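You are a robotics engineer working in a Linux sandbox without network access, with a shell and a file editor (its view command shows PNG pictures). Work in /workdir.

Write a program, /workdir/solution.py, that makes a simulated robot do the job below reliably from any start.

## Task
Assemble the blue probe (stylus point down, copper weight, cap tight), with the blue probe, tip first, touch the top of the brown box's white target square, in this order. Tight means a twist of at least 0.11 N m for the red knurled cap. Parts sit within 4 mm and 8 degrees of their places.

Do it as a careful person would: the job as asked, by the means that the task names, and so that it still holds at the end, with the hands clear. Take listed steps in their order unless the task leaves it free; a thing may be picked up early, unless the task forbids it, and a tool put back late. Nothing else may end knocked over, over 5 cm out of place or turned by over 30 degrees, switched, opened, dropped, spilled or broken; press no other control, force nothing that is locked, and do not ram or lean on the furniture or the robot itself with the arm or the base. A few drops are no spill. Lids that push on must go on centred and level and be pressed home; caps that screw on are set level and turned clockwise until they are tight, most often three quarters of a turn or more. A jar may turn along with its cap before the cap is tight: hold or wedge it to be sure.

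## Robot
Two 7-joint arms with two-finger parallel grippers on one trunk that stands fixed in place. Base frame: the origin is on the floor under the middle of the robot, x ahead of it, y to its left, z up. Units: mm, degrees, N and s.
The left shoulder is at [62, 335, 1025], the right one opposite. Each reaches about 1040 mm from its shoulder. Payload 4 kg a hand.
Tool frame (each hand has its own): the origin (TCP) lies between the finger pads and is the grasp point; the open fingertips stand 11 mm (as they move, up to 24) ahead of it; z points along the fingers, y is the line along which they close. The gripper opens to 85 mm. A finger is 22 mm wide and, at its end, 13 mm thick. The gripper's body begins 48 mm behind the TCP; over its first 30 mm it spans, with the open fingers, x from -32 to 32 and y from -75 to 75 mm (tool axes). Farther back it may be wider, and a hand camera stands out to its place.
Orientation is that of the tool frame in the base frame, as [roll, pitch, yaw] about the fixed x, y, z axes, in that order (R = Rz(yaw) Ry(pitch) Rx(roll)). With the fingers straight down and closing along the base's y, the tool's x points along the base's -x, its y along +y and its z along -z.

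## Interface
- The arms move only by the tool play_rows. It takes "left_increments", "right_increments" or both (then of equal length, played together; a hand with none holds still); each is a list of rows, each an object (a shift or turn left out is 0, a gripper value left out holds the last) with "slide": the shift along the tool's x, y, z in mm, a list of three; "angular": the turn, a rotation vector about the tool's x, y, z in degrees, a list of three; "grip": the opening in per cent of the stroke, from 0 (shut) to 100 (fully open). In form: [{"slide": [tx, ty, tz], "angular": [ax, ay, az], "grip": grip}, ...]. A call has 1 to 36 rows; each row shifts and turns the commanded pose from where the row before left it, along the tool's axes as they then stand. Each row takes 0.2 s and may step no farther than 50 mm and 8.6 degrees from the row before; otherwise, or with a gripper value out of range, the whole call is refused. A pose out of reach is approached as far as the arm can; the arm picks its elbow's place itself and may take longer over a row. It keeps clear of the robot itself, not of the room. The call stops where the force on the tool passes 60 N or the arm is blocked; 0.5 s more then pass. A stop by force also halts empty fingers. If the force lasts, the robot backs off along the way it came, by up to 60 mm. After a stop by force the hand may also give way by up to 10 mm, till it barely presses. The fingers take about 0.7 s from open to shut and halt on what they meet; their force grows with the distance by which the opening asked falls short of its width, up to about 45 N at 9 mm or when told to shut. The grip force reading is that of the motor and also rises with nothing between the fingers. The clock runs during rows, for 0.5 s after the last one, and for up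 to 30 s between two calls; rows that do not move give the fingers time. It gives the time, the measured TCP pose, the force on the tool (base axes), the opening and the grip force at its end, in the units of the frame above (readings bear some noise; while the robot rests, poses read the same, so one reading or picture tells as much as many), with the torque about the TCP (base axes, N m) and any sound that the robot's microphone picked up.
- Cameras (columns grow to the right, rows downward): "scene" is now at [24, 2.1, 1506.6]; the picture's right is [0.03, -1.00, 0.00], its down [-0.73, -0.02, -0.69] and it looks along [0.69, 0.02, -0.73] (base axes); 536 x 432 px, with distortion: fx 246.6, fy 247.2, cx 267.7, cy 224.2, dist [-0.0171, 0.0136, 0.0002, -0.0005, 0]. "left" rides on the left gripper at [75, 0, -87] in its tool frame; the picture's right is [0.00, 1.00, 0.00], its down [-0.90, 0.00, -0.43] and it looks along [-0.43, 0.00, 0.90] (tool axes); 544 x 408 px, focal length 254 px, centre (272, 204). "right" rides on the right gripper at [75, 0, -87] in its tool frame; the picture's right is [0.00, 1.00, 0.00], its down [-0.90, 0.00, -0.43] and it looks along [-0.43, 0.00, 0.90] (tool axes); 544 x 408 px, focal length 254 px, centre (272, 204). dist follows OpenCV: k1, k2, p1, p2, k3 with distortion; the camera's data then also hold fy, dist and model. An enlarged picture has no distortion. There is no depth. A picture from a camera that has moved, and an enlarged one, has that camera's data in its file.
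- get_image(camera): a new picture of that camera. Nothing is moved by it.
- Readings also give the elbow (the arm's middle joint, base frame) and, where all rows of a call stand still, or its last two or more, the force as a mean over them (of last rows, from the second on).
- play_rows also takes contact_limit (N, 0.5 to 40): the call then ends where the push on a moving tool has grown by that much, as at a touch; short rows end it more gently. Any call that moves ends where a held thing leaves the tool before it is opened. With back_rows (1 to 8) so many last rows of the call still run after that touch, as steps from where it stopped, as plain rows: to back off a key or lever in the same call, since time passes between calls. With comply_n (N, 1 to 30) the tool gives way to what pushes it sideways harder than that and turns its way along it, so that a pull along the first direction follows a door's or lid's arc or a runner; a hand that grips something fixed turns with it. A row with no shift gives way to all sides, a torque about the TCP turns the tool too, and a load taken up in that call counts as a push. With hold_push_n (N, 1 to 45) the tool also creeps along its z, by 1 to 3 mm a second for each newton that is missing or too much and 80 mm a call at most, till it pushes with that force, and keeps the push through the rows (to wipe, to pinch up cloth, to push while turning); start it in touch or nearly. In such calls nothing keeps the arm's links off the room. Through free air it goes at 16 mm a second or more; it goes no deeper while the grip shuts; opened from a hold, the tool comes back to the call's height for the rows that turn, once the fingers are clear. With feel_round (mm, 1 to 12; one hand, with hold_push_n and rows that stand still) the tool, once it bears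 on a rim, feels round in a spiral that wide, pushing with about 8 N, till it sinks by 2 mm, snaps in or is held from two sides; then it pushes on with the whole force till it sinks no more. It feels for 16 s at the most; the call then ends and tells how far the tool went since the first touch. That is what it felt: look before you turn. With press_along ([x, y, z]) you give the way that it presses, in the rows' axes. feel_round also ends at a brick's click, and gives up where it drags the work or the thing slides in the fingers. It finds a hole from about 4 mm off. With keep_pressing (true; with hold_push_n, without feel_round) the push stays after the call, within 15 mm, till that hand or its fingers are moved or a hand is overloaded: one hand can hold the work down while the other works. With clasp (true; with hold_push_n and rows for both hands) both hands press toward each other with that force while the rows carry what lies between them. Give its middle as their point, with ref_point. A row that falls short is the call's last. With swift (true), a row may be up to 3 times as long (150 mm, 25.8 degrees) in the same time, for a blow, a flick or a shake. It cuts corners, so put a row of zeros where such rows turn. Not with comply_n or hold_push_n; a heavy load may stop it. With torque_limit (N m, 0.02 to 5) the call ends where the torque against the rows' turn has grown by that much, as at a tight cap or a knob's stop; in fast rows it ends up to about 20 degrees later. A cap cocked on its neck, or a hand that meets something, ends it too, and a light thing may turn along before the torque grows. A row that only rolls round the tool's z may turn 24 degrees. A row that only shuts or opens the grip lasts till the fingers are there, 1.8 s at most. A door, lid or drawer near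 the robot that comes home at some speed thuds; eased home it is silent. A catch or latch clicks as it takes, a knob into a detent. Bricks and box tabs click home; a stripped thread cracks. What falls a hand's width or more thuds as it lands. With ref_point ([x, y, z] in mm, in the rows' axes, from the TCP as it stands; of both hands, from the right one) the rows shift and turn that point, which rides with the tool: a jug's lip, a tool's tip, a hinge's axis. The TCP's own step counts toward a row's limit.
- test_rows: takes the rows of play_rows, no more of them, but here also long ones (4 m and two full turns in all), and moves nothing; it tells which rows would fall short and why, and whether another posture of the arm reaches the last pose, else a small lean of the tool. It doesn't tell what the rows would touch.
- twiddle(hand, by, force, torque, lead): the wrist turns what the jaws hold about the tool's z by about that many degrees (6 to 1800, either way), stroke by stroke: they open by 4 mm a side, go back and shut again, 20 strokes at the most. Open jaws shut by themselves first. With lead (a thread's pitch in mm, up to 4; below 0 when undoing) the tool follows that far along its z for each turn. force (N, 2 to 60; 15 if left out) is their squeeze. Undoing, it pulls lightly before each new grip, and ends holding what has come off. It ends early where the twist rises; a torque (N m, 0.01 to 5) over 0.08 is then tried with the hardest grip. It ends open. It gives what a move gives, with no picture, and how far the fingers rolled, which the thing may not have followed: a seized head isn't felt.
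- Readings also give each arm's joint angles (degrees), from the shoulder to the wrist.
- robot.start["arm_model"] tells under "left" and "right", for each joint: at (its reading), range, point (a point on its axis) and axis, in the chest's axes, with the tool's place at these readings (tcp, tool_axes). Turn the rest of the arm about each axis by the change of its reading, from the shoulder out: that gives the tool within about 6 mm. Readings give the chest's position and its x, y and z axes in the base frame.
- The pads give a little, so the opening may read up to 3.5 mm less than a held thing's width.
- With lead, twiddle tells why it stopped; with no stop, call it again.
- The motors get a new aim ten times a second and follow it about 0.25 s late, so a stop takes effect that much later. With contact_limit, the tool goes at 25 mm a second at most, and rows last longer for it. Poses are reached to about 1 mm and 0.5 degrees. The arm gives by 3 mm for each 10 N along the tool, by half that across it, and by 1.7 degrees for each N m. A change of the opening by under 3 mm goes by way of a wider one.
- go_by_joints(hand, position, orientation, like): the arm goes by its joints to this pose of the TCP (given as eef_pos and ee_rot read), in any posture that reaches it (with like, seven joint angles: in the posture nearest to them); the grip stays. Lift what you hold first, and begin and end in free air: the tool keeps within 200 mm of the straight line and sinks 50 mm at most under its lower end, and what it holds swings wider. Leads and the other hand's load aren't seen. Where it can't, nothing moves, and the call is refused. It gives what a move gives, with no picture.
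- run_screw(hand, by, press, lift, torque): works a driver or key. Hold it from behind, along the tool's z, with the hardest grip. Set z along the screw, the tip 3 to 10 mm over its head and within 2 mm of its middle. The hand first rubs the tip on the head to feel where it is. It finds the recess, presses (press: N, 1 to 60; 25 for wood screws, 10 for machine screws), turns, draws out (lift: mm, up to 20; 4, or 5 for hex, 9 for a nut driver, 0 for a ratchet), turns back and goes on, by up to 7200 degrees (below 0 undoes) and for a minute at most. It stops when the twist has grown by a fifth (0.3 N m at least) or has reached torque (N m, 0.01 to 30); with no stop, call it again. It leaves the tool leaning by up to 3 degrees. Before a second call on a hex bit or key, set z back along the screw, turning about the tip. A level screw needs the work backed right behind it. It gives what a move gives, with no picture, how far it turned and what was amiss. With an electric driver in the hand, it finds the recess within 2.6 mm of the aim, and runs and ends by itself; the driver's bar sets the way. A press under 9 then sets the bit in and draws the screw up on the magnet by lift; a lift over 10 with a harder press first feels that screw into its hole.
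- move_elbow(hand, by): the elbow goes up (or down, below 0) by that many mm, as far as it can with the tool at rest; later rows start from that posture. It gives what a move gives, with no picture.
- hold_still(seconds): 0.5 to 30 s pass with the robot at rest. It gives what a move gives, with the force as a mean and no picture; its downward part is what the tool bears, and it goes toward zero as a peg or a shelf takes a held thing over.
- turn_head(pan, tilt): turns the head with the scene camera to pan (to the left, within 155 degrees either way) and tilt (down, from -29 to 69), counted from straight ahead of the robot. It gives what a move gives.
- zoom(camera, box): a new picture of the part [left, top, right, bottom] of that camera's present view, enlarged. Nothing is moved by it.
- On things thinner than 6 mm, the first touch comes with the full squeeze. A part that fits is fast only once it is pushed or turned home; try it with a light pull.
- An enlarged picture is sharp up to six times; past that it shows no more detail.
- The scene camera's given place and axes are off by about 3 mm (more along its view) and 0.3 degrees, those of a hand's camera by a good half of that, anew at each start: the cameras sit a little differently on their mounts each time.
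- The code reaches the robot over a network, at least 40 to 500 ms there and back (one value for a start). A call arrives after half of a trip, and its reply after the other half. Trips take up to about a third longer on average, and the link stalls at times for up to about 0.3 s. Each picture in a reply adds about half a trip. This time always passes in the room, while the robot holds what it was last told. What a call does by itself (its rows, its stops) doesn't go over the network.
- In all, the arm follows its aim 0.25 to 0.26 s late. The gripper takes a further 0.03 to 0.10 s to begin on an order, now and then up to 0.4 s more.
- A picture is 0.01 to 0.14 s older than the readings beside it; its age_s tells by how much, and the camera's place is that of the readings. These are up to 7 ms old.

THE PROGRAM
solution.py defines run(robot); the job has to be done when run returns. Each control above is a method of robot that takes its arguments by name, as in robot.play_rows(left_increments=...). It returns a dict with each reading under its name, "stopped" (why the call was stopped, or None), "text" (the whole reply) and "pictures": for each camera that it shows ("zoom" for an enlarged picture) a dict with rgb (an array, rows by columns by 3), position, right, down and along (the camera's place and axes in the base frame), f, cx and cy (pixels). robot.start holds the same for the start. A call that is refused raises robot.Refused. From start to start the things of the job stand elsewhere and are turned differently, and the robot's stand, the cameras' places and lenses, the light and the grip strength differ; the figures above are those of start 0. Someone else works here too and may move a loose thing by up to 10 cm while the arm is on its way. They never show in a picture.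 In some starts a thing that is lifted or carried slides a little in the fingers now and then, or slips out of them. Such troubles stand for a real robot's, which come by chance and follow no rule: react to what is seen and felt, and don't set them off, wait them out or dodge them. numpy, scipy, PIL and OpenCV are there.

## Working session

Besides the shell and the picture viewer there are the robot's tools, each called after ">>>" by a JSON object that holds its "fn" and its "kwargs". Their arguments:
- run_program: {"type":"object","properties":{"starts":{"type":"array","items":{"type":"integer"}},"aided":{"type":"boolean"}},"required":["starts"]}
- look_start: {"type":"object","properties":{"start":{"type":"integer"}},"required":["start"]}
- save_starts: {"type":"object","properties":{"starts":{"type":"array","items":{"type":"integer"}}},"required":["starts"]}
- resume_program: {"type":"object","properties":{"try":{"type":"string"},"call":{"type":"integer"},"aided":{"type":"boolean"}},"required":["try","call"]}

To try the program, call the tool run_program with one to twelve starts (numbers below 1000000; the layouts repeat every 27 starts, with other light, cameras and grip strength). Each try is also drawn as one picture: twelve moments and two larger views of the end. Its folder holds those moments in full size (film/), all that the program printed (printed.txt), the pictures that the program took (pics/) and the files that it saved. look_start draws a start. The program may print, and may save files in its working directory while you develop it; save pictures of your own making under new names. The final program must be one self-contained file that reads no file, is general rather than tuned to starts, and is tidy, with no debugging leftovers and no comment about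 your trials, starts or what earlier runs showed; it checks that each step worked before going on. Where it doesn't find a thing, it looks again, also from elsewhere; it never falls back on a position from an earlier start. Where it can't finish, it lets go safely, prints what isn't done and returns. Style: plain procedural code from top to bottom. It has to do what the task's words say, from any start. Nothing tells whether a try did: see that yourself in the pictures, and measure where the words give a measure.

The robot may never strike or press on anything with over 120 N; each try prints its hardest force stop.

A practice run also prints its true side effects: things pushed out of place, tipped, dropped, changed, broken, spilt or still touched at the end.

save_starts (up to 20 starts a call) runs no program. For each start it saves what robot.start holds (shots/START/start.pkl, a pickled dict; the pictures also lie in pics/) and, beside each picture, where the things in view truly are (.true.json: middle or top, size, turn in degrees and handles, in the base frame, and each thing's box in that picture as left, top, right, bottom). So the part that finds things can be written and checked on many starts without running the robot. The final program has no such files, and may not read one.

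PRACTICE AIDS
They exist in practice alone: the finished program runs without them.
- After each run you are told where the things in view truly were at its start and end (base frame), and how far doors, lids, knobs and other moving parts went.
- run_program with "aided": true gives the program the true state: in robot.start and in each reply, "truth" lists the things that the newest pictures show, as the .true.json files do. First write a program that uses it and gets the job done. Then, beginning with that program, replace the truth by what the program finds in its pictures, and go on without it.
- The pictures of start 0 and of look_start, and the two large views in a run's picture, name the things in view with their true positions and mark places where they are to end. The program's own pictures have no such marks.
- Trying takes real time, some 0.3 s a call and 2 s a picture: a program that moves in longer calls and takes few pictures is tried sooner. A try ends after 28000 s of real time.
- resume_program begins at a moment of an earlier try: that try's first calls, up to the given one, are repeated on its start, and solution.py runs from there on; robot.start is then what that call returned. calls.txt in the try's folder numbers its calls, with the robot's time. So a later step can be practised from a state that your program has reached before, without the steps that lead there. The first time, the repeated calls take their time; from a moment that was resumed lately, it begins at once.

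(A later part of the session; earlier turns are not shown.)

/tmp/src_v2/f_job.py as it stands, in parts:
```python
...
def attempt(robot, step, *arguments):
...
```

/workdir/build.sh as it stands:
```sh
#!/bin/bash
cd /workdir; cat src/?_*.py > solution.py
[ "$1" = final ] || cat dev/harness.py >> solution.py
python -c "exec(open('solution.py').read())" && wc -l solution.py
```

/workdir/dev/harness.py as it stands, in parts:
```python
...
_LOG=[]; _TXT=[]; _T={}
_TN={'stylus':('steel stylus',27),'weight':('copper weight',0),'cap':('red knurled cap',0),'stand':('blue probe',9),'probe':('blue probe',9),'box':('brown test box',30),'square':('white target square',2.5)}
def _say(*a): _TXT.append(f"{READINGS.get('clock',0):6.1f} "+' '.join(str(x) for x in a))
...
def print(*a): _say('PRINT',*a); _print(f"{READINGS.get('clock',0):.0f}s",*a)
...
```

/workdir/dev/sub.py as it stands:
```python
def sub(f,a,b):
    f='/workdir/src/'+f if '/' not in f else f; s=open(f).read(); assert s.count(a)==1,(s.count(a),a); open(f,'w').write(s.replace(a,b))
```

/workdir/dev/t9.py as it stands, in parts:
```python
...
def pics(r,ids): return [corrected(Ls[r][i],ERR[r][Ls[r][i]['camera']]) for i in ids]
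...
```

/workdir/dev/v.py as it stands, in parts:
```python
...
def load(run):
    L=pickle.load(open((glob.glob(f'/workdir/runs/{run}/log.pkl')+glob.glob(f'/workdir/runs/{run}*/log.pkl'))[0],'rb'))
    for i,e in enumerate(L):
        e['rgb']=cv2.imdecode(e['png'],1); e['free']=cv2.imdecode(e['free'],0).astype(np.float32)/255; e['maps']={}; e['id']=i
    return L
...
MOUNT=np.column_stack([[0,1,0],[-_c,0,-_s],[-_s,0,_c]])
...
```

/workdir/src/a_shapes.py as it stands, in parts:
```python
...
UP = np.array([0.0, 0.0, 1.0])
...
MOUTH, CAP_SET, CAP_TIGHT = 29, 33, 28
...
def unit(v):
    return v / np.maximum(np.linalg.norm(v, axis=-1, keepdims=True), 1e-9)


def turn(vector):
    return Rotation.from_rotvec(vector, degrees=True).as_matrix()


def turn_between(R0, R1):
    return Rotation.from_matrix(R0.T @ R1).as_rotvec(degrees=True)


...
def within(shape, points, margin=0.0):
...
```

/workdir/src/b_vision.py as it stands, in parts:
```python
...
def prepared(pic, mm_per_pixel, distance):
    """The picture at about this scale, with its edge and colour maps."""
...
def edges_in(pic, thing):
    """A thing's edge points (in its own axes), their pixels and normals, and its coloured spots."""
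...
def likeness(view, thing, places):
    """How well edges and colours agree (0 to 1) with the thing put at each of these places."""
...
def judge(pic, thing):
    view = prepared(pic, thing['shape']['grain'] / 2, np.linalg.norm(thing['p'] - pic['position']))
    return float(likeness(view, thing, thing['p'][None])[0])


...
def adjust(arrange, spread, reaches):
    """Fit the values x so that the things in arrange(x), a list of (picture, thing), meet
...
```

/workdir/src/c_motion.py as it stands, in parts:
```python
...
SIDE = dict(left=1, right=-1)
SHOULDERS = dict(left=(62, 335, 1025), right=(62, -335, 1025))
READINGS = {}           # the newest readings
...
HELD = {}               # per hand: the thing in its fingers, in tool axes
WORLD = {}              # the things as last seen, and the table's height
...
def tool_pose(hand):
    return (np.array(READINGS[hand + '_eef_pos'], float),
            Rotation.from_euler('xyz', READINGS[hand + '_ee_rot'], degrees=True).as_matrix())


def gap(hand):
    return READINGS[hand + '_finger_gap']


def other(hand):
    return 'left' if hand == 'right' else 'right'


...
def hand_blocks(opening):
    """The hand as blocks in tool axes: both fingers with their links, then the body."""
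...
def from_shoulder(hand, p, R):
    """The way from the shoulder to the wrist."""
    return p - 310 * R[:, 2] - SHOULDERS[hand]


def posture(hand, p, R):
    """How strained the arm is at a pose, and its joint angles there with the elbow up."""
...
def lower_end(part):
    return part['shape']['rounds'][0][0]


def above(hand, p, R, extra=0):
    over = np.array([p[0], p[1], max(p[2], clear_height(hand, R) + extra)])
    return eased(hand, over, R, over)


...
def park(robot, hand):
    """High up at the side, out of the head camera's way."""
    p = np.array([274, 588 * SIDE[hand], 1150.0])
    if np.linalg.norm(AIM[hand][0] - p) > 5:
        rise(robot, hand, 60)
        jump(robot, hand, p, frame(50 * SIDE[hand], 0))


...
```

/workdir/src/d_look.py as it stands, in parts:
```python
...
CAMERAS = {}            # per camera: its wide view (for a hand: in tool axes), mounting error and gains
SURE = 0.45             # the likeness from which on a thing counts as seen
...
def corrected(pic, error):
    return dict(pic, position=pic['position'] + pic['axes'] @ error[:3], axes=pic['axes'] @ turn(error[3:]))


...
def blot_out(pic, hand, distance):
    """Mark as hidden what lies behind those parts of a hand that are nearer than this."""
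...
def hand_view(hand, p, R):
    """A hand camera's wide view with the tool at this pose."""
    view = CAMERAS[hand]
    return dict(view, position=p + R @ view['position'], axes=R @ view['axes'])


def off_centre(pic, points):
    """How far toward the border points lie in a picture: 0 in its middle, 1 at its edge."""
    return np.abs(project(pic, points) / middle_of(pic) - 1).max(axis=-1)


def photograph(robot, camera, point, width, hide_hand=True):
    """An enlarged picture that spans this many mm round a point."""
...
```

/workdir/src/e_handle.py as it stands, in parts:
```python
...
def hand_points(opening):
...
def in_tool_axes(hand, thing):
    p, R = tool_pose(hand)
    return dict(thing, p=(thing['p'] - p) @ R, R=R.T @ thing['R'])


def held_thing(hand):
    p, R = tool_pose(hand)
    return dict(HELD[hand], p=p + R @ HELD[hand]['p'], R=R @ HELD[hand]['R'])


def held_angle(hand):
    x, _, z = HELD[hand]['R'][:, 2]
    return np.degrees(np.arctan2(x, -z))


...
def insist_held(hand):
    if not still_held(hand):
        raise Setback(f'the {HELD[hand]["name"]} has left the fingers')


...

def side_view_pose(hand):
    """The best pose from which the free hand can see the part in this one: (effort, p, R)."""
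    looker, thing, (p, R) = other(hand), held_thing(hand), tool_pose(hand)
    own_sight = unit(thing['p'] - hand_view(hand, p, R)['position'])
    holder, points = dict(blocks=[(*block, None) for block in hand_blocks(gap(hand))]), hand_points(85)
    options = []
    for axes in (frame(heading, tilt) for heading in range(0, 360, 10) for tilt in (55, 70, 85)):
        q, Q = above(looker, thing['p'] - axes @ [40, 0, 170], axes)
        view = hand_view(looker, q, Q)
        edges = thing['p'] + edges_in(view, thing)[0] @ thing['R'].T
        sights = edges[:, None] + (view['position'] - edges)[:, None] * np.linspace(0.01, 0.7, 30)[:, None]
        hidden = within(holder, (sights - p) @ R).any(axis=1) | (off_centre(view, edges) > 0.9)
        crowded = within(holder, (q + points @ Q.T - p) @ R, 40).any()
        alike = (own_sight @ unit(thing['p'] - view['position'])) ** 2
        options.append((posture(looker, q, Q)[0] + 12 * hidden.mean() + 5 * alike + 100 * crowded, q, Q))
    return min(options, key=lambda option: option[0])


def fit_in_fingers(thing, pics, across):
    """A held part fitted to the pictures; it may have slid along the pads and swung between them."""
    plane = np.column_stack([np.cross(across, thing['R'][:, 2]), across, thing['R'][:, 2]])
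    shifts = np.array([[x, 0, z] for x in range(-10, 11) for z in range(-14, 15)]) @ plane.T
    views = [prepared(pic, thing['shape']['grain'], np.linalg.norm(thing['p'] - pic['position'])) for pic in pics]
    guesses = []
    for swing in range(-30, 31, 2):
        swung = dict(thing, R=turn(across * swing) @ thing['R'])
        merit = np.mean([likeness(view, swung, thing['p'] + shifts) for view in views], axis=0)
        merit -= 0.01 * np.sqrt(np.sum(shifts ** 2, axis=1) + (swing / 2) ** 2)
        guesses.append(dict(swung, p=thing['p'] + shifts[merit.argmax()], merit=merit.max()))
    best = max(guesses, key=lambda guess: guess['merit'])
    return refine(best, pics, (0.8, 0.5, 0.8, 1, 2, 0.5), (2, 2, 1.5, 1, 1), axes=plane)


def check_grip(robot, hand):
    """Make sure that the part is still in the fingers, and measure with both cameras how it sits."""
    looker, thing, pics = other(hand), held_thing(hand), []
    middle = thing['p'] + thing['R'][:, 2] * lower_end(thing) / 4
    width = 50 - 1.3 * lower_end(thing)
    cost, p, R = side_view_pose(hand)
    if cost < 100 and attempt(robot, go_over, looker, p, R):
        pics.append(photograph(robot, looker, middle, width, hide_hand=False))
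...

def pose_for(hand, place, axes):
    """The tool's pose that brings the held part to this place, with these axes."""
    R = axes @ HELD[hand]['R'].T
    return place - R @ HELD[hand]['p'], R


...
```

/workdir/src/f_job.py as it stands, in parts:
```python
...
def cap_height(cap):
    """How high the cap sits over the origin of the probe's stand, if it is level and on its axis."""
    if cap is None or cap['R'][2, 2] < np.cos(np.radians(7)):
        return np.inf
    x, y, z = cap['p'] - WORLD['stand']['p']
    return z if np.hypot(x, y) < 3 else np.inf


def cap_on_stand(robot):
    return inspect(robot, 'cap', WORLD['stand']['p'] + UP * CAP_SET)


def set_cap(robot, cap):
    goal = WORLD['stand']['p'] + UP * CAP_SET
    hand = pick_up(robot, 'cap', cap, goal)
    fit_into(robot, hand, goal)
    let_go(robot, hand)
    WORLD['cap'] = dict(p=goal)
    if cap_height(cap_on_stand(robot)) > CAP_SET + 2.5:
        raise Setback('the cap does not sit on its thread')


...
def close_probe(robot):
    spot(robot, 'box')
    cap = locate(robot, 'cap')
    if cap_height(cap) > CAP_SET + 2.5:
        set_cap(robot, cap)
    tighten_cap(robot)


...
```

```bash
cd /workdir; cat dev/v.py; time python dev/t26.py '02[02]*'; time python dev/t26.py '018*'
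```

```text
import pickle,sys,time,glob,os
for f in ('a_shapes','b_vision'): exec(open(f'/workdir/src/{f}.py').read())
from PIL import Image
def as_pic(z):
    return dict(rgb=z['rgb'],position=np.array(z['position'],float),axes=np.column_stack([z['right'],z['down'],z['along']]),f=z['f'],centre=np.array([z['cx'],z['cy']])-0.5,maps={},free=np.ones(z['rgb'].shape[:2],np.float32))
def draw(pic,things,size=300,mm=None,text=''):
    t=things[0]; c=project(pic,t['p']); d=np.linalg.norm(t['p']-pic['position'])
    pts=np.vstack([edges_in(pic,t)[1] for t in things[:1]]); lo,hi=pts.min(0),pts.max(0); c=(lo+hi)/2; h=(hi-lo).max()*0.65
    if mm: h=mm/2*pic['f']/d
    k=size/2/h; M=np.array([[k,0,size/2-k*c[0]],[0,k,size/2-k*c[1]]])
    im=cv2.warpAffine(pic['rgb'],M,(size,size),flags=cv2.INTER_CUBIC)
    for t,col in zip(things,[(0,255,0),(255,255,0),(255,0,255)]):
        for u in edges_in(pic,t)[1]@M[:,:2].T+M[:,2]: cv2.circle(im,(int(u[0]*16),int(u[1]*16)),16,col,-1,cv2.LINE_AA,4)
    cv2.putText(im,text,(2,12),0,0.42,(255,255,0),1,cv2.LINE_AA)
    return im
def sheet(ims,cols,name='/workdir/pics/a.png'):
    while len(ims)%cols: ims.append(ims[0]*0)
    Image.fromarray(np.vstack([np.hstack(ims[i:i+cols]) for i in range(0,len(ims),cols)])).save(name)
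TN={'stylus':'steel stylus','weight':'copper weight','cap':'red knurled cap','stand':'blue probe','probe':'blue probe','box':'brown test box','square':'white target square'}
TZ={'stylus':27,'weight':0,'cap':0,'stand':9,'probe':9,'box':30,'square':2.5}
def load(run):
    L=pickle.load(open((glob.glob(f'/workdir/runs/{run}/log.pkl')+glob.glob(f'/workdir/runs/{run}*/log.pkl'))[0],'rb'))
    for i,e in enumerate(L):
        e['rgb']=cv2.imdecode(e['png'],1); e['free']=cv2.imdecode(e['free'],0).astype(np.float32)/255; e['maps']={}; e['id']=i
    return L
def whole(e,things,scale=0.7,text=''):
    im=e['rgb'].copy(); im[e['free']<0.5]=im[e['free']<0.5]//2+np.array([0,0,50],np.uint8)
    for t,col in zip(things,[(0,255,0),(255,255,0),(255,0,255)]):
        for u in edges_in(e,t)[1]: cv2.circle(im,(int(u[0]*16),int(u[1]*16)),22,col,-1,cv2.LINE_AA,4)
    im=cv2.resize(im,(int(544*scale),int(408*scale)),interpolation=cv2.INTER_AREA)
    cv2.putText(im,text,(2,12),0,0.42,(255,255,0),1,cv2.LINE_AA); return im
_c,_s=np.cos(np.radians(25.5)),np.sin(np.radians(25.5))
MOUNT=np.column_stack([[0,1,0],[-_c,0,-_s],[-_s,0,_c]])
def nominal(L):
    for e in L:
        if e['camera']!='scene':
            p,R=e['tool'][e['camera']]; e['position']=p+R@[75,0,-87]; e['axes']=R@MOUNT
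    return L
stylus 13 rms prior/logged/new/sunk/swung/both [3.9 0.6 0.7 6.8] [2.9 0.5 1.2 4.3] [1.6 0.5 0.7 2.8] [0.5 0.5 2.8 2.7] [2.  0.5 0.7 2.5] [2.3 0.5 1.4 4.5]
weight 11 rms prior/logged/new/sunk/swung/both [0.6 0.4 3.6 2.2] [0.5 0.4 0.5 1. ] [0.4 0.4 0.5 0.3] [0.5 0.4 0.5 0.6] [0.5 0.4 0.4 2.8] [0.5 0.4 0.5 1. ]
cap 11 rms prior/logged/new/sunk/swung/both [0.7 0.4 1.7 0.9] [0.9 0.4 0.7 1.1] [0.7 0.4 0.9 0.6] [0.6 0.4 0.6 1.5] [0.7 0.4 0.6 2.4] [1.4 0.4 1.6 9.9]
probe 20 rms prior/logged/new/sunk/swung/both [0.5 0.3 0.4 0.2] [0.3 0.4 0.4 0.3] [0.5 0.4 0.4 0.2] [0.4 0.4 0.4 0.1] [0.4 0.4 0.4 0.2] [0.4 0.4 0.4 0.1]
0_start10 15 stylus 0.33 [108.4  84.9 146.4  -1.7] [102.8  85.  159.6   6.5] [106.3  84.9 158.7   2.1] [106.3  84.9 158.7   0. ] [104.4  84.8 159.2   3.3] [104.5  84.8 159.    3.5]
0_start10 24 stylus 0.58 [ 0.6  0.   0.5 -0.8] [ 0.6  0.   0.4 -0.5] [ 0.6  0.1  0.5 -0.5] [-0.1 -0.   3.6  0.3] [0.4 0.  0.  0.7] [-0.  -0.   2.5  0.4]
0_start14 14 stylus 0.58 [ 0.4 -0.1  0.8 -0.7] [ 0.4  0.2  0.7 -0.5] [ 0.4  0.1  0.7 -0.6] [0.3 0.1 4.7 0.3] [ 0.7  0.1 -0.3  1.2] [0.7 0.1 2.  1.1]
0_start14 31 cap 0.12 [-0.   0.1 -4.  -1.8] [-0.3  0.   0.5 -0.9] [-0.1  0.1  0.6  0.6] [0.  0.  0.  2.3] [-0.1  0.1  0.6  0.4] [0.5 0.1 1.8 9.4]
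0_start15 31 cap 0.00 [-0.3 -0.7  0.4 -0.8] [ 0.4 -0.6 -0.4 -0.8] [-0.4 -0.6  0.4 -0.6] [ 0.  -0.6 -0.3  0.4] [ 0.2 -0.6 -0.5  0.1] [-2.  -0.6  1.3 11.4]
0_start23 14 stylus 0.53 [-0.1 -0.2  0.2 -0.8] [ 2.9 -0.2  0.3  4.1] [-0.1  0.   0.2 -0.6] [-0.1  0.   4.2  0.1] [ 2.7 -0.1  0.5  4.6] [ 8.2 -0.2  3.  12.6]
2_start16 14 stylus 0.95 [ 0.5  0.1  0.3 -1.8] [-0.3  0.4  0.4  0. ] [-0.5  0.3  0.5 -0.7] [-0.6  0.3  3.9  1. ] [-0.5  0.3  0.5  0.1] [-0.6  0.3  1.4  0.2]
2_start16 23 weight 0.00 [-0.  -0.6  0.   0.1] [ 0.9 -0.4 -0.7  1.5] [ 0.1 -0.6  0.   0.2] [ 0.6 -0.6 -0.7  0.8] [-0.2 -0.5 -0.   6.9] [ 0.6 -0.6 -0.7  0.7]
2_start16 31 cap 0.16 [-0.1  0.6 -2.2 -0.8] [ 1.4  0.5 -0.5 -0.8] [ 0.7  0.6 -0.   0.7] [ 0.7  0.6 -0.   0. ] [ 0.9  0.6 -0.2  0.6] [-0.1  0.6  0.8 10.4]
2_start16 33 cap 0.15 [ 1.4 -0.2 -3.  -0.8] [ 2.  -0.2 -1.6 -0.4] [ 1.6 -0.2 -2.8 -0.7] [ 0.6 -0.3 -0.9  2.4] [ 1.  -0.2 -1.4  1.2] [ 1.4 -0.2 -0.  11.9]
2_start18 23 weight 0.00 [-0.1  0.2  0.5  0.1] [ 0.5 -0.1  0.6  1.8] [0.  0.1 0.6 0.1] [0.3 0.1 0.5 1. ] [-0.9  0.1  0.3  4.9] [0.8 0.1 0.5 2.5]
2_start18 31 cap 0.01 [-0.6  0.4  0.  -0.9] [-0.5  0.3 -0.2 -0.8] [-0.6  0.3 -0.  -0.9] [-0.6  0.3 -0.   0.1] [-0.6  0.4 -0.   6.9] [-1.3  0.3  0.6 11.2]
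2_start19 14 stylus 0.01 [-0.4 -1.3  0.4 -1.9] [-5.1 -0.9  1.7  6. ] [-0.3 -1.   0.4 -1.4] [-0.2 -1.   0.9  0.1] [-3.8 -1.1  0.6  7.1] [ 0.5 -1.1  0.7  1.5]
2_start19 16 stylus 0.01 [ -8.5   0.4   0.  -13.9] [ -8.3   0.   -1.3 -13.4] [-5.4  0.2 -1.4 -9.4] [-0.7  0.2 -0.1  9.5] [-5.   0.2 -1.4  0.7] [-0.6  0.2  0.   9.6]
2_start19 41 cap 0.01 [ 0.1 -0.3  0.4  0.2] [ 1.1 -0.3 -0.5  0.1] [ 0.2 -0.3  0.4  0.3] [ 0.7 -0.3 -0.1  1.3] [ 1.3 -0.3 -1.   0.5] [-1.1 -0.3  0.3 15.1]
2_start20 14 stylus 0.95 [ 0.1 -0.3  1.1 -0.8] [-0.5 -0.1  3.  -0.4] [-0.1 -0.1  1.1 -0.3] [ 0.  -0.1  5.1  0.2] [-0.1 -0.1  1.4  1. ] [-0.1 -0.1  1.4  1.3]
2_start20 30 cap -1.00 [-0.9  0.3 -0.5 -0.8] [-0.3  0.3  0.2  2.4] [-0.7  0.3 -0.4 -0.8] [-1.   0.3  1.5  2.1] [-0.3  0.3 -0.1  0.8] [-3.7  0.3  4.6 15.8]
stylus 16 rms prior/logged/new/sunk/swung/both [5.  0.9 2.7 8.1] [ 5.7  1.  12.  10.2] [ 8.2  0.8  6.4 10.2] [7.4 0.8 4.6 2.7] [ 7.2  0.8  7.7 10.3] [10.8  0.9  3.5  9.3]
weight 30 rms prior/logged/new/sunk/swung/both [0.4 0.3 0.6 1. ] [ 0.4  3.1 11.6 10.5] [0.6 0.3 0.6 0.9] [1.2 1.  2.7 3. ] [1.3 0.3 1.5 4. ] [1.8 0.7 1.7 8. ]
cap 10 rms prior/logged/new/sunk/swung/both [0.8 0.3 0.5 0.7] [ 0.9  0.3 11.3 11.8] [0.8 0.3 0.5 0.9] [0.7 0.3 2.  1.7] [0.7 0.3 1.1 3.9] [ 2.   0.3  3.2 11.7]
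probe 22 rms prior/logged/new/sunk/swung/both [0.9 0.4 0.6 0.4] [ 1.   0.6 11.8 11.3] [0.9 0.4 0.6 0.4] [1.1 0.4 0.7 0.6] [0.9 0.4 0.6 0.3] [0.8 0.4 0.7 0.8]
8_start10 13 stylus -1.00 [0.2 0.5 3.6 0.3] [-5.2  0.4 -7.2 11.9] [ 6.9  0.5  2.1 -0. ] [ 7.3  0.5 -0.4  0.3] [  8.5   0.5 -12.    1.7] [ 7.4  0.5 -2.7  0.1]
8_start10 14 stylus -1.00 [ 5.7 -0.7  3.3 -9.8] [ 0.  -0.7 -8.2  1.5] [ 5.7 -0.7  1.3 -9.6] [ 5.7 -0.7  2.5  0. ] [ 8.7 -0.7 -0.4  5.3] [ 8.3 -0.6  4.   5.8]
8_start10 15 stylus -1.00 [ 13.7  -0.4   2.4 -21.7] [  7.9  -0.5  -9.1 -10. ] [ 13.7  -0.4   2.4 -21.8] [13.7 -0.4  6.4  0.1] [ 1.4 -0.4  5.  31.2] [23.9 -0.5  2.7  9.7]
8_start10 16 stylus -1.00 [ 13.   -0.8  -8.5 -21.5] [  7.1  -0.8 -19.8  -9.6] [ 12.9  -0.7  -8.5 -21.6] [13.  -0.8 -4.5  0.1] [13.3 -0.7 -9.8  0.9] [16.3 -0.7 -8.7  6.1]
8_start10 23 stylus -1.00 [-0.5 -0.3 -3.6 -0.6] [ -0.9  -1.7 -20.4 -11. ] [ 1.8 -0.4 -2.4 -1.2] [-0.5  0.3  0.4  1.8] [ 1.1 -0.4 -2.2  0.9] [ 0.6  0.3 -1.2  0.3]
8_start10 24 stylus -1.00 [-3.8 -0.7  0.9 -0.9] [ -9.3  -0.7 -10.6  11.1] [-3.9 -0.7 -2.9  1.6] [-0.6 -0.7  0.4  0.2] [-2.4 -0.7  0.2  2.5] [-2.  -0.7 -0.8  0.1]
8_start10 33 weight -1.00 [ 0.   0.3 -0.3 -0.2] [  0.    9.2 -13.2  -7. ] [-0.   0.3 -0.3 -0.1] [ 0.  -2.4  3.7  0. ] [-0.   0.3 -0.6  0.1] [ 0.1 -1.7  0.1  2. ]
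8_start10 42 weight -1.00 [-0.4 -0.5 -0.7  2.2] [ -0.4  -5.7 -12.9   9.1] [-0.4 -0.5 -0.6  2. ] [-2.   1.2  1.3  3.7] [ 1.5 -0.5 -1.5  2.7] [-1.2  0.7  0.6  5.6]
8_start10 50 weight -1.00 [-0.1 -0.3 -0.2  2.9] [ -0.    0.  -11.4  -5.1] [ 2.  -0.3 -1.5 -1.8] [ 0.5 -0.4 -0.2  0.8] [ 1.9 -0.3 -1.4  0.5] [ 1.1 -0.4 -0.7  0.6]
8_start10 53 weight -1.00 [ 0.   0.3 -0.8  2.9] [  0.1   0.2 -12.4  -9. ] [ 0.2  0.3 -0.3 -0.4] [ 0.4  0.3 -0.6  0.5] [ 1.8  0.3 -1.8  1.2] [-0.1  0.3 -0.   0.2]
8_start10 60 weight -1.00 [-0.7 -0.1  0.3  2.4] [ -0.6   0.3 -11.4  -4.4] [-0.6 -0.1  0.3  2.3] [ 0.9 -0.1 -0.4  3.5] [ 1.3 -0.1 -0.8  3. ] [ 1.5 -0.1 -0.9  3.9]
8_start10 61 weight -1.00 [-0.3 -0.2 -0.2 -0.3] [ -0.3  -8.1 -11.5  -8.7] [-0.3 -0.2 -0.2 -0.2] [-0.3  2.7  3.8  0.1] [-0.  -0.2 -0.4  0.6] [-0.9  2.   1.9  3.9]
8_start10 70 weight -1.00 [ 0.6 -0.1  1.3 -0.5] [  0.5  -4.  -10.8 -10.4] [ 0.6 -0.1  1.2 -0.4] [1.2 1.2 4.7 1.9] [ 0.5 -0.1  1.1  0.5] [0.9 0.7 2.9 0.2]
8_start10 71 weight -1.00 [-0.4  0.3  0.9 -0.1] [ -0.4   0.3 -10.7 -12.1] [-0.4  0.2  0.9 -0.1] [-0.1  0.2  0.6  0.6] [ 0.5  0.3 -0.1  0.5] [-0.1  0.2 -0.9 26. ]
8_start10 78 weight -1.00 [ 0.   0.1 -0.  -0.5] [  0.    0.5 -11.8  -7.3] [-0.1  0.1 -0.2 -0.6] [ 1.5  0.  -1.5  1.7] [ 1.1  0.1 -1.2  0.8] [ 1.4  0.1 -1.4  1.6]
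8_start10 79 weight -1.00 [ 0.1 -0.2  0.3 -0.7] [  0.1   8.8 -12.8  -7.3] [ 0.1 -0.2  0.2 -0.6] [ 0.1 -3.   4.2  0.2] [ 0.3 -0.2 -0.6  2.2] [-0.3 -2.3  1.6  5.6]
8_start12 13 stylus -1.00 [ 0.6 -0.9  0.5 -1.7] [ -5.5  -0.7 -10.6  10.8] [11.2 -0.9 -7.9  9.6] [10.9 -0.9 -0.9  4.5] [10.1 -0.9 -8.9  2. ] [11.9 -0.9 -0.   6.5]
8_start12 14 stylus -1.00 [ 0.5 -1.   0.2 -1.9] [ -4.9  -0.9 -11.2   9.6] [11.3 -1.1 -5.2 11.1] [11.3 -1.1 -5.2  0. ] [ -5.9  -1.  -12.2   2.1] [11.1 -1.1 -4.6  0. ]
8_start12 22 weight -1.00 [-0.1 -0.7  0.4  0.3] [ -0.1  -0.5 -11.5  11.9] [ 0.1 -0.6  0.4  0.3] [ 4.1 -0.6 -1.3 13.7] [ 5.3 -0.6 -5.1 14.9] [ 4.6 -0.7 -2.5 13.7]
8_start12 55 cap -1.00 [-0.5 -0.4  0.3  0.2] [ -0.3  -0.3 -11.1  12.6] [-0.4 -0.3  0.4  0.3] [-0.4 -0.3  0.7  0.2] [-0.2 -0.3  0.3  0.3] [-2.4 -0.4  2.9 14.4]
8_start12 56 cap -1.00 [-0.3  0.3  0.3  0.3] [ -0.    0.3 -11.2  12.2] [-0.3  0.3  0.2  0.3] [-0.3  0.3  0.7  1.7] [ 0.3  0.3 -1.2  1.2] [-2.6  0.2  2.7 14.4]
8_start13 13 stylus -1.00 [-0.9 -1.6 -0.3 -1.7] [ -6.1  -1.7 -11.5   9.5] [-0.8 -1.4 -0.2 -1.4] [-1.  -1.3  3.7  0.1] [ 6.9 -1.6  1.9 13.3] [ 9.7 -1.6  1.5 18. ]
8_start13 14 stylus -1.00 [-0.2 -0.9 -0.1 -0.8] [ -5.8  -0.7 -10.8  11.8] [ 11.9  -0.9 -11.6  12. ] [ 8.  -1.   5.3  0.1] [ -6.6  -0.9 -11.2   2. ] [ 8.3 -0.9  3.8  0.2]
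8_start13 22 weight -1.00 [-0.3 -0.1  0.3  0.3] [ -0.3  -0.  -11.7  11.8] [-0.2 -0.2  0.3  0.3] [-1.1 -0.1  3.9  0.4] [-0.7 -0.1  3.   0.6] [ 3.4 -0.1  1.  13.8]
8_start13 23 weight -1.00 [-0.1 -0.   0.5  0.2] [ -0.3  -0.  -11.5  12. ] [-0.1 -0.1  0.5  0.1] [-0.9  0.   3.9  0.6] [-1.8 -0.   1.4  9.4] [ 4.7 -0.1 -1.6 18.1]
8_start13 30 cap -1.00 [-0.2 -0.1 -0.3  0.4] [ -0.1  -0.3 -12.1  12.2] [-0.1 -0.2 -0.3  0.4] [-0.9 -0.2  1.   0.9] [-0.1 -0.1 -0.3  7. ] [-3.5 -0.1  4.6 14.8]
8_start13 31 cap -1.00 [ 0.4 -0.2  0.6 -1.6] [  0.6  -0.2 -10.9  11.5] [ 0.4 -0.2  0.6 -1.7] [ 0.3 -0.2  0.3  1.7] [ 0.6 -0.2 -0.3  1.3] [-1.9 -0.2  3.4 14. ]
8_start2 13 stylus -1.00 [-0.1  0.1  0.6 -1.3] [ -6.3   0.2 -10.4  12.1] [-0.   0.2  0.6 -1.2] [-0.2  0.2  4.5  0.1] [ 9.7  0.2 -1.4 14.8] [ 7.9  0.2  4.6 14.1]
8_start2 14 stylus -1.00 [ 0.2  0.2  0.3 -0.9] [ -5.4   0.2 -11.   11. ] [ 0.3  0.3  0.3 -0.9] [2.5 0.3 6.2 6. ] [ -8.3   0.2 -12.8   7.1] [ 8.3  0.2  3.4 13.9]
8_start2 22 weight -1.00 [ 0.3 -0.   0.2  0.2] [  0.5  -0.1 -11.4  12.8] [0.3 0.  0.2 0.3] [-0.6 -0.   4.   0.9] [-0.1 -0.   2.1  0.2] [-0.6 -0.1  4.1  2.1]
8_start2 23 weight -1.00 [-0.1  0.6  0.3 -0.8] [  0.3   0.6 -10.6  12.1] [-0.   0.6  0.3 -0.8] [-0.9  0.7  4.   0.1] [-1.1  0.7 -0.   8.2] [ 3.5  0.6 -0.7 14.1]
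8_start2 31 cap -1.00 [ 0.7 -0.2  0.3 -0.8] [  0.6  -0.1 -12.   10.7] [ 0.7 -0.1  0.3 -0.8] [-0.1 -0.2  1.2  1.9] [ 1.3 -0.2 -0.5  2.9] [ 0.9 -0.2 -0.1  3.7]
8_start23 13 stylus -1.00 [ 1.2 -1.2  0.6 -2.5] [ -4.3  -1.3 -10.4   8.9] [12.4 -1.2 -1.3 15.3] [ 8.8 -1.3 -1.2  5.6] [ 1.8 -1.1  3.4 15.4] [ 8.8 -1.3 -0.9  5.6]
8_start23 14 stylus -1.00 [ 0.6 -1.7  0.  -2.9] [ -4.7  -1.7 -10.8   9.1] [ -5.8  -1.6 -12.9   2.3] [ -5.9  -1.6 -10.    0.3] [-6.2 -1.6 -8.7  0.5] [11.1 -1.7 -0.1 12. ]
8_start23 23 weight -1.00 [ 0.6 -0.5 -0.   0.1] [  0.5  -0.6 -12.1  11.7] [ 0.5 -0.5  0.   0.2] [ 2.  -0.5  1.4  1.4] [ 1.  -0.5  0.3  2.5] [ 0.9 -0.5  0.4  0.9]
8_start23 30 cap -1.00 [-0.8 -0.3  0.2 -0.3] [ -1.   -0.3 -12.1   9.9] [ 0.7 -0.3 -0.6  1.6] [-1.7 -0.3  3.3  4.1] [-0.  -0.3  1.   6.4] [-2.4 -0.3  3.9 13.9]
8_start23 31 cap -1.00 [-0.2  0.   0.2 -1. ] [  0.1   0.  -11.1  11.7] [ 0.   0.   0.3 -0.9] [-0.9  0.   3.1  0.3] [-0.   0.   1.   0.8] [0.  0.  0.9 1.3]
8_start5 13 stylus -1.00 [-0.5  0.2  0.3 -0.9] [ -5.8   0.1 -11.    8.7] [ 0.4  0.2  0.  -0.4] [-0.5  0.2  4.3  0.5] [0.1 0.2 1.8 0.3] [ 9.3  0.2  2.2 15.6]
8_start5 14 stylus -1.00 [ 0.3 -0.5  0.5  0.1] [ -5.3  -0.6 -10.8  12.2] [ -7.   -0.5 -13.2   4.8] [ 0.1 -0.5  4.5  4.9] [-7.7 -0.6 -8.4  0.4] [ 6.4 -0.5  3.6  6.9]
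8_start5 22 weight -1.00 [ 0.7  0.2  0.9 -1. ] [  0.7   0.  -10.9  11.8] [ 0.8  0.1  0.9 -0.9] [0.5 0.1 4.8 0.1] [0.9 0.1 1.8 0.2] [ 3.9  0.2  2.  14. ]
8_start5 23 weight -1.00 [ 0.7 -0.5  0.4 -1. ] [  0.6  -0.4 -11.6  11.7] [ 0.7 -0.5  0.4 -0.8] [-2.  -0.5  7.   4.4] [-0.3 -0.5  0.5  7.2] [-1.6 -0.5  5.6  4.5]
8_start5 30 cap -1.00 [ 1.8 -0.5  0.9  0.2] [  1.8  -0.5 -11.   11.6] [ 1.7 -0.6  0.8  0.2] [ 0.2 -0.6  3.1  0.5] [ 0.4 -0.6  2.7  0.2] [-1.9 -0.6  5.4 14.5]
8_start5 31 cap -1.00 [ 1.4 -0.1  0.4  0. ] [  1.6  -0.1 -11.1  12.7] [ 1.3 -0.1  0.4  0. ] [ 0.4 -0.2  2.   0.5] [ 1.5 -0.1  0.4  7. ] [-0.8 -0.1  3.  11.4]
8_start5 48 probe -1.00 [ 1.2  0.2 -0.4 -0.8] [ -0.4   0.  -12.7   9.9] [ 1.2  0.2 -0.4 -0.8] [2.3 0.2 0.7 0.8] [1.6 0.2 0.  0.3] [ 0.9  0.2 -0.9  0.3]
8_start5 49 probe -1.00 [ 1.5 -0.6 -0.1  0.1] [ -0.2  -0.7 -12.2  11.4] [ 1.5 -0.6 -0.1  0.1] [ 1.7 -0.6  0.1  0.1] [ 1.7 -0.6  0.1  0. ] [ 1.5 -0.6 -0.3  1.1]
real	2m1.833s
user	3m40.574s
sys	0m12.555s

real	1m19.227s
user	2m27.986s
sys	0m4.102s
```

```bash
cd /workdir; cp -r src /tmp/src_v3; cat > /tmp/e1.py <<'EOF'
exec(open('/workdir/dev/sub.py').read())
s=open('/workdir/src/e_handle.py').read()
a=s.index('def side_view_pose'); b=s.index('def pose_for')
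new='''def side_view_pose(hand):
    """The best pose from which the free hand can see the part in this one: (effort, p, R).
    A slide or swing between the pads shows best along the line on which they close."""
    looker, thing, (p, R) = other(hand), held_thing(hand), tool_pose(hand)
    own_sight = unit(thing['p'] - hand_view(hand, p, R)['position'])
    holder, points = dict(blocks=[(*block, None) for block in hand_blocks(gap(hand))]), hand_points(85)
    options = []
    for axes in (frame(heading, tilt) for heading in range(0, 360, 10) for tilt in (55, 70, 85)):
        q, Q = above(looker, thing['p'] - axes @ [40, 0, 170], axes)
        view = hand_view(looker, q, Q)
        sight = unit(thing['p'] - view['position'])
        edges = thing['p'] + edges_in(view, thing)[0] @ thing['R'].T
        lines = edges[:, None] + (view['position'] - edges)[:, None] * np.linspace(0.01, 0.7, 30)[:, None]
        hidden = within(holder, (lines - p) @ R).any(axis=1) | (off_centre(view, edges) > 0.9)
        crowded = within(holder, (q + points @ Q.T - p) @ R, 40).any()
        blindness = 9 * hidden.mean() + 3 * (sight @ own_sight) ** 2 + 5 * (1 - abs(sight @ R[:, 1]))
        options.append((posture(looker, q, Q)[0] + blindness + 100 * crowded, q, Q))
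    return min(options, key=lambda option: option[0])


def likely_slides(thing, pics, plane):
    """The three likeliest poses of a held part that has slid and swung in the pads' plane."""
    shifts = np.array([[x, 0, z] for x in range(-10, 11) for z in range(-14, 15)]) @ plane.T
    views = [prepared(pic, thing['shape']['grain'] * coarseness, np.linalg.norm(thing['p'] - pic['position']))
             for pic, coarseness in zip(pics, (0.8, 1.6))]
    guesses = []
    for swing in range(-30, 31, 2):
        swung = dict(thing, R=turn(plane[:, 1] * swing) @ thing['R'])
        merit = np.mean([likeness(view, swung, thing['p'] + shifts) for view in views], axis=0)
        merit -= doubt(shifts, swing)
        guesses.append(dict(swung, p=thing['p'] + shifts[merit.argmax()], merit=merit.max()))
    return sorted(guesses, key=lambda guess: -guess['merit'])[:3]


def doubt(shift, swing):
    """How much better the pictures must fit before such a change of grip is believed."""
    return 0.01 * np.hypot(np.linalg.norm(shift, axis=-1), swing / 2)


def fit_in_fingers(thing, pics, across):
    """A held part fitted to the picture of its own hand and to those from the side, which may be a little off."""
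    plane = np.column_stack([np.cross(across, thing['R'][:, 2]), across, thing['R'][:, 2]])

    def fit(start, give, sway, bonus):
        def arrange(x):
            moved = dict(start, p=start['p'] + plane @ x[:3], R=turn(plane @ x[3:6]) @ start['R'])
            return [(pics[0], moved)] + [(corrected(pic, np.append(x[6:], np.zeros(4))), moved) for pic in pics[1:]]

        spread = np.array([give, 0.3, give, 1, sway, 0.1, 1.2, 1.2])
        x = adjust(arrange, spread, np.array([3, 2, 1.5, 1, 1]) * thing['shape']['grain'])
        scores, moved = [judge(*pair) for pair in arrange(x)], arrange(x)[0][1]
        change = doubt(moved['p'] - thing['p'], np.linalg.norm(turn_between(moved['R'], thing['R'])))
        return dict(moved, score=max(scores), merit=np.mean(scores) + bonus - change - 0.005 * np.sum((x / spread) ** 2))

    fits = [fit(thing, 0.35, 0.7, 0.04)] + [fit(guess, 2, 3, 0) for guess in likely_slides(thing, pics, plane)]
    return max(fits, key=lambda fit: fit['merit'])


def check_grip(robot, hand):
    """Make sure that the part is still in the fingers, and measure with both cameras how it sits."""
    looker, thing, from_side = other(hand), held_thing(hand), []
    middle = thing['p'] + thing['R'][:, 2] * lower_end(thing) / 4
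    width = 50 - 1.3 * lower_end(thing)
    cost, p, R = side_view_pose(hand)
    if cost < 100 and attempt(robot, go_over, looker, p, R):
        from_side = [photograph(robot, looker, middle, width, hide_hand=False)]
        blot_out(from_side[0], hand, np.linalg.norm(thing['p'] - from_side[0]['position']))
    own = photograph(robot, hand, middle, width, hide_hand=False)
    park(robot, looker)
    insist_held(hand)
    fit = fit_in_fingers(held_thing(hand), [own] + from_side, tool_pose(hand)[1][:, 1])
    if fit['score'] > SURE * 0.7:
        HELD[hand] = in_tool_axes(hand, fit)


'''
open('/workdir/src/e_handle.py','w').write(s[:a]+new+s[b:])
sub('f_job.py',"if cap_height(cap_on_stand(robot)) > CAP_SET + 2.5:","if cap_height(cap_on_stand(robot)) > CAP_SET + 4:")
sub('f_job.py',"if cap_height(cap) > CAP_SET + 2.5:","if cap_height(cap) > CAP_SET + 4:")
EOF
python /tmp/e1.py
cat > dev/t27.py <<'EOF'
exec(open('/workdir/dev/v.py').read())
for f in ('c_motion','d_look','e_handle'): exec(open(f'/workdir/src/{f}.py').read())
from multiprocessing import Pool
C=[]
for run in sorted(glob.glob('/workdir/runs/'+sys.argv[1])):
    L=load(os.path.basename(run))
    for e in L:
        if e['by'][0]=='check_grip' and e['camera'] in e['held']:
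            s=L[e['id']-1]; s=s if s['by'][0]=='check_grip' and s['camera']!=e['camera'] else None
            C.append((os.path.basename(run),e,s))
for h in SIDE: CAMERAS[h]=dict(position=np.array([75.,0,-87]),axes=MOUNT,f=254,centre=np.array([271.5,203.5]),rgb=np.zeros((408,544,0)))
def one(i):
    run,e,s=C[i]; h=e['camera']; p,R=e['tool'][h]; WORLD.update(e['world'])
    READINGS.update({h+'_eef_pos':p,h+'_ee_rot':Rotation.from_matrix(R).as_euler('xyz',degrees=True),h+'_finger_gap':e['gap'][h]}); HELD.clear(); HELD[h]=dict(e['held'][h])
    t=held_thing(h); c,q,Q=side_view_pose(h); v=hand_view(other(h),q,Q); sight=unit(t['p']-v['position'])
    old=abs(unit(t['p']-s['position'])@R[:,1]) if s is not None else -1
    w1=q-310*Q[:,2]; w0=p-310*R[:,2]
    # distance of the looker's wrist and body from the holder's arm plane
    n=unit(np.cross(UP,w0-SHOULDERS[h]))*SIDE[other(h)]
    return f"{run[4:]} {e['id']} {t['name']} {h} ang {held_angle(h):.0f} old {old:.2f} new {abs(sight@R[:,1]):.2f} cost {c:.1f} strain {posture(other(h),q,Q)[0]:.1f} wrist-plane {(w1-SHOULDERS[h])@n:.0f} tcp-plane {(q-SHOULDERS[h])@n:.0f} wrists {np.linalg.norm(w1-w0):.0f}"
with Pool(4) as P: print('\n'.join(P.map(one,range(len(C)))))
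EOF
python dev/t27.py '02[02]*'; grep -h "would meet" runs/022*/log.txt | cut -c1-400
```

```text
start10 15 stylus left ang 47 old 0.33 new 0.53 cost 4.3 strain 1.0 wrist-plane 536 tcp-plane 355 wrists 641
start10 24 stylus left ang 19 old 0.58 new 0.91 cost 4.9 strain 1.1 wrist-plane 449 tcp-plane 141 wrists 547
start10 33 weight right ang 80 old 0.28 new 0.81 cost 4.4 strain 0.3 wrist-plane 486 tcp-plane 214 wrists 591
start10 59 weight left ang 80 old 0.46 new 0.83 cost 5.3 strain 1.1 wrist-plane 650 tcp-plane 392 wrists 653
start10 67 cap left ang 11 old 0.00 new 0.90 cost 6.5 strain 1.3 wrist-plane 476 tcp-plane 168 wrists 550
start10 81 probe right ang 85 old 0.84 new 0.76 cost 3.9 strain 2.2 wrist-plane 595 tcp-plane 332 wrists 655
start10 85 probe right ang 85 old 0.61 new 0.96 cost 2.2 strain 1.6 wrist-plane 538 tcp-plane 229 wrists 625
start14 14 stylus left ang 21 old 0.58 new 0.95 cost 5.2 strain 1.4 wrist-plane 439 tcp-plane 134 wrists 564
start14 23 weight right ang 20 old 0.00 new 0.83 cost 7.7 strain 2.0 wrist-plane 338 tcp-plane 106 wrists 547
start14 31 cap left ang 10 old 0.12 new 0.90 cost 7.3 strain 1.5 wrist-plane 484 tcp-plane 176 wrists 548
start14 45 probe right ang 85 old 0.81 new 0.96 cost 2.9 strain 1.6 wrist-plane 399 tcp-plane 91 wrists 531
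start14 49 probe right ang 85 old 0.61 new 0.96 cost 2.2 strain 1.6 wrist-plane 541 tcp-plane 232 wrists 624
start15 14 stylus left ang 20 old 0.84 new 0.96 cost 5.7 strain 1.8 wrist-plane 451 tcp-plane 148 wrists 577
start15 23 weight left ang 20 old 0.75 new 0.83 cost 7.6 strain 2.0 wrist-plane 293 tcp-plane 82 wrists 548
start15 31 cap right ang 10 old 0.00 new 0.00 cost 9.0 strain 1.4 wrist-plane 341 tcp-plane 158 wrists 481
start15 45 probe right ang 85 old 0.46 new 0.92 cost 2.5 strain 1.6 wrist-plane 660 tcp-plane 371 wrists 665
start15 49 probe right ang 85 old 0.36 new 0.64 cost 4.0 strain 1.3 wrist-plane 621 tcp-plane 372 wrists 674
start23 14 stylus left ang 20 old 0.53 new 0.95 cost 5.9 strain 1.9 wrist-plane 417 tcp-plane 119 wrists 562
start23 16 stylus left ang 25 old 0.74 new 0.95 cost 5.9 strain 1.9 wrist-plane 471 tcp-plane 167 wrists 598
start23 25 weight right ang 90 old 0.25 new 0.47 cost 6.6 strain 1.3 wrist-plane 645 tcp-plane 393 wrists 739
start23 33 cap right ang 11 old 0.17 new 0.31 cost 9.3 strain 2.4 wrist-plane 422 tcp-plane 179 wrists 556
start23 47 probe right ang 85 old 0.46 new 0.63 cost 3.9 strain 1.3 wrist-plane 571 tcp-plane 317 wrists 674
start23 51 probe right ang 85 old 0.37 new 0.63 cost 3.9 strain 1.3 wrist-plane 625 tcp-plane 378 wrists 673
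start10 14 stylus left ang 19 old 0.54 new 0.91 cost 4.9 strain 1.1 wrist-plane 450 tcp-plane 142 wrists 547
start10 23 weight right ang 80 old 0.56 new 0.91 cost 5.5 strain 1.5 wrist-plane 540 tcp-plane 231 wrists 628
start10 31 cap left ang 11 old 0.00 new 0.90 cost 6.7 strain 1.3 wrist-plane 476 tcp-plane 168 wrists 549
start10 45 probe right ang 85 old 0.64 new 0.76 cost 3.9 strain 2.2 wrist-plane 593 tcp-plane 331 wrists 655
start10 49 probe right ang 85 old 0.96 new 0.96 cost 2.2 strain 1.6 wrist-plane 537 tcp-plane 229 wrists 625
start16 14 stylus left ang 20 old 0.95 new 0.95 cost 6.1 strain 1.9 wrist-plane 418 tcp-plane 120 wrists 563
start16 23 weight right ang 20 old 0.00 new 0.00 cost 8.5 strain 1.4 wrist-plane 413 tcp-plane 215 wrists 535
start16 31 cap right ang 11 old 0.16 new 0.31 cost 9.2 strain 2.4 wrist-plane 420 tcp-plane 178 wrists 555
start16 33 cap right ang 11 old 0.15 new 0.16 cost 9.6 strain 2.2 wrist-plane 367 tcp-plane 158 wrists 555
start16 47 probe right ang 85 old 0.64 new 0.69 cost 3.7 strain 1.2 wrist-plane 449 tcp-plane 201 wrists 644
start16 51 probe right ang 85 old 0.37 new 0.64 cost 3.9 strain 1.3 wrist-plane 627 tcp-plane 380 wrists 674
start17 14 stylus right ang 20 old 0.74 new 0.95 cost 5.9 strain 1.9 wrist-plane 461 tcp-plane 160 wrists 594
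start17 23 weight right ang 20 old 0.68 new 0.77 cost 7.9 strain 2.4 wrist-plane 383 tcp-plane 139 wrists 563
start17 31 cap left ang 10 old 0.30 new 0.30 cost 8.8 strain 2.1 wrist-plane 374 tcp-plane 157 wrists 558
start17 45 probe left ang 85 old 0.98 new 0.98 cost 2.1 strain 1.4 wrist-plane 466 tcp-plane 158 wrists 579
start17 49 probe left ang 85 old 0.36 new 0.63 cost 4.1 strain 1.3 wrist-plane 634 tcp-plane 393 wrists 674
start18 14 stylus right ang 21 old 0.74 new 0.96 cost 6.1 strain 1.9 wrist-plane 450 tcp-plane 147 wrists 577
start18 23 weight right ang 20 old 0.00 new 0.77 cost 7.4 strain 2.0 wrist-plane 329 tcp-plane 109 wrists 562
start18 31 cap right ang 11 old 0.01 new 0.90 cost 6.8 strain 1.9 wrist-plane 464 tcp-plane 160 wrists 550
start18 45 probe right ang 85 old 0.48 new 0.68 cost 3.9 strain 0.8 wrist-plane 489 tcp-plane 304 wrists 560
start18 49 probe right ang 85 old 0.37 new 0.64 cost 3.9 strain 1.3 wrist-plane 638 tcp-plane 419 wrists 674
start19 14 stylus left ang 19 old 0.01 new 0.96 cost 6.0 strain 1.8 wrist-plane 451 tcp-plane 148 wrists 576
start19 16 stylus left ang 11 old 0.01 new 0.96 cost 6.1 strain 1.8 wrist-plane 460 tcp-plane 156 wrists 574
start19 18 stylus left ang 11 old 0.01 new 0.96 cost 5.7 strain 1.8 wrist-plane 462 tcp-plane 158 wrists 576
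start19 33 weight left ang 90 old 0.25 new 0.72 cost 6.3 strain 1.8 wrist-plane 737 tcp-plane 449 wrists 737
start19 41 cap right ang 10 old 0.01 new 0.00 cost 9.0 strain 1.4 wrist-plane 337 tcp-plane 156 wrists 479
start19 55 probe right ang 85 old 0.69 new 0.83 cost 3.4 strain 2.0 wrist-plane 386 tcp-plane 124 wrists 656
start19 59 probe right ang 85 old 0.47 new 0.64 cost 4.0 strain 1.3 wrist-plane 621 tcp-plane 372 wrists 675
start20 14 stylus left ang 20 old 0.95 new 0.96 cost 5.4 strain 1.4 wrist-plane 440 tcp-plane 141 wrists 578
start20 23 weight left ang 20 old 0.77 new 0.77 cost 7.6 strain 1.8 wrist-plane 306 tcp-plane 98 wrists 562
start20 30 cap left ang 10 old -1.00 new 0.90 cost 6.8 strain 1.5 wrist-plane 480 tcp-plane 171 wrists 550
start20 44 probe right ang 85 old 0.63 new 0.69 cost 4.0 strain 1.5 wrist-plane 572 tcp-plane 323 wrists 643
start20 48 probe right ang 85 old 0.63 new 0.69 cost 3.7 strain 1.3 wrist-plane 481 tcp-plane 229 wrists 644
 283.5    #163 play r [403.5, 169.9, 1037.2] [178.0, -52.0, -16.0] F[0.3, 0.0, -0.2] gap 85.3 j[75, 43, -6, 64, 55, 86, -108] ['right hand out of reach, approached as far as the arm can: row 14 (row 14: the arm would meet the other arm; short by 27.0 mm and 5.0 degrees)']
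```

```bash
cd /workdir; cat > /tmp/e1.py <<'EOF'
exec(open('/workdir/dev/sub.py').read())
sub('e_handle.py',"""    holder, points = dict(blocks=[(*block, None) for block in hand_blocks(gap(hand))]), hand_points(85)
    options = []""","""    holder, points = dict(blocks=[(*block, None) for block in hand_blocks(gap(hand))]), hand_points(85)
    free_side = unit(np.cross(UP, from_shoulder(hand, p, R))) * SIDE[looker]
    options = []""")
sub('e_handle.py',"""        crowded = within(holder, (q + points @ Q.T - p) @ R, 40).any()
""","""        crowded = within(holder, (q + points @ Q.T - p) @ R, 40).any() or from_shoulder(hand, q, Q) @ free_side < 150
""")
s=open('/workdir/dev/harness.py').read()
s=s.replace("_TN={'stylus'","_TN={'stuck stylus':('steel stylus',27),'stuck weight':('copper weight',0),'stylus'")
open('/workdir/dev/harness.py','w').write(s)
EOF
python /tmp/e1.py; ./build.sh
```

```text
1480 solution.py
```

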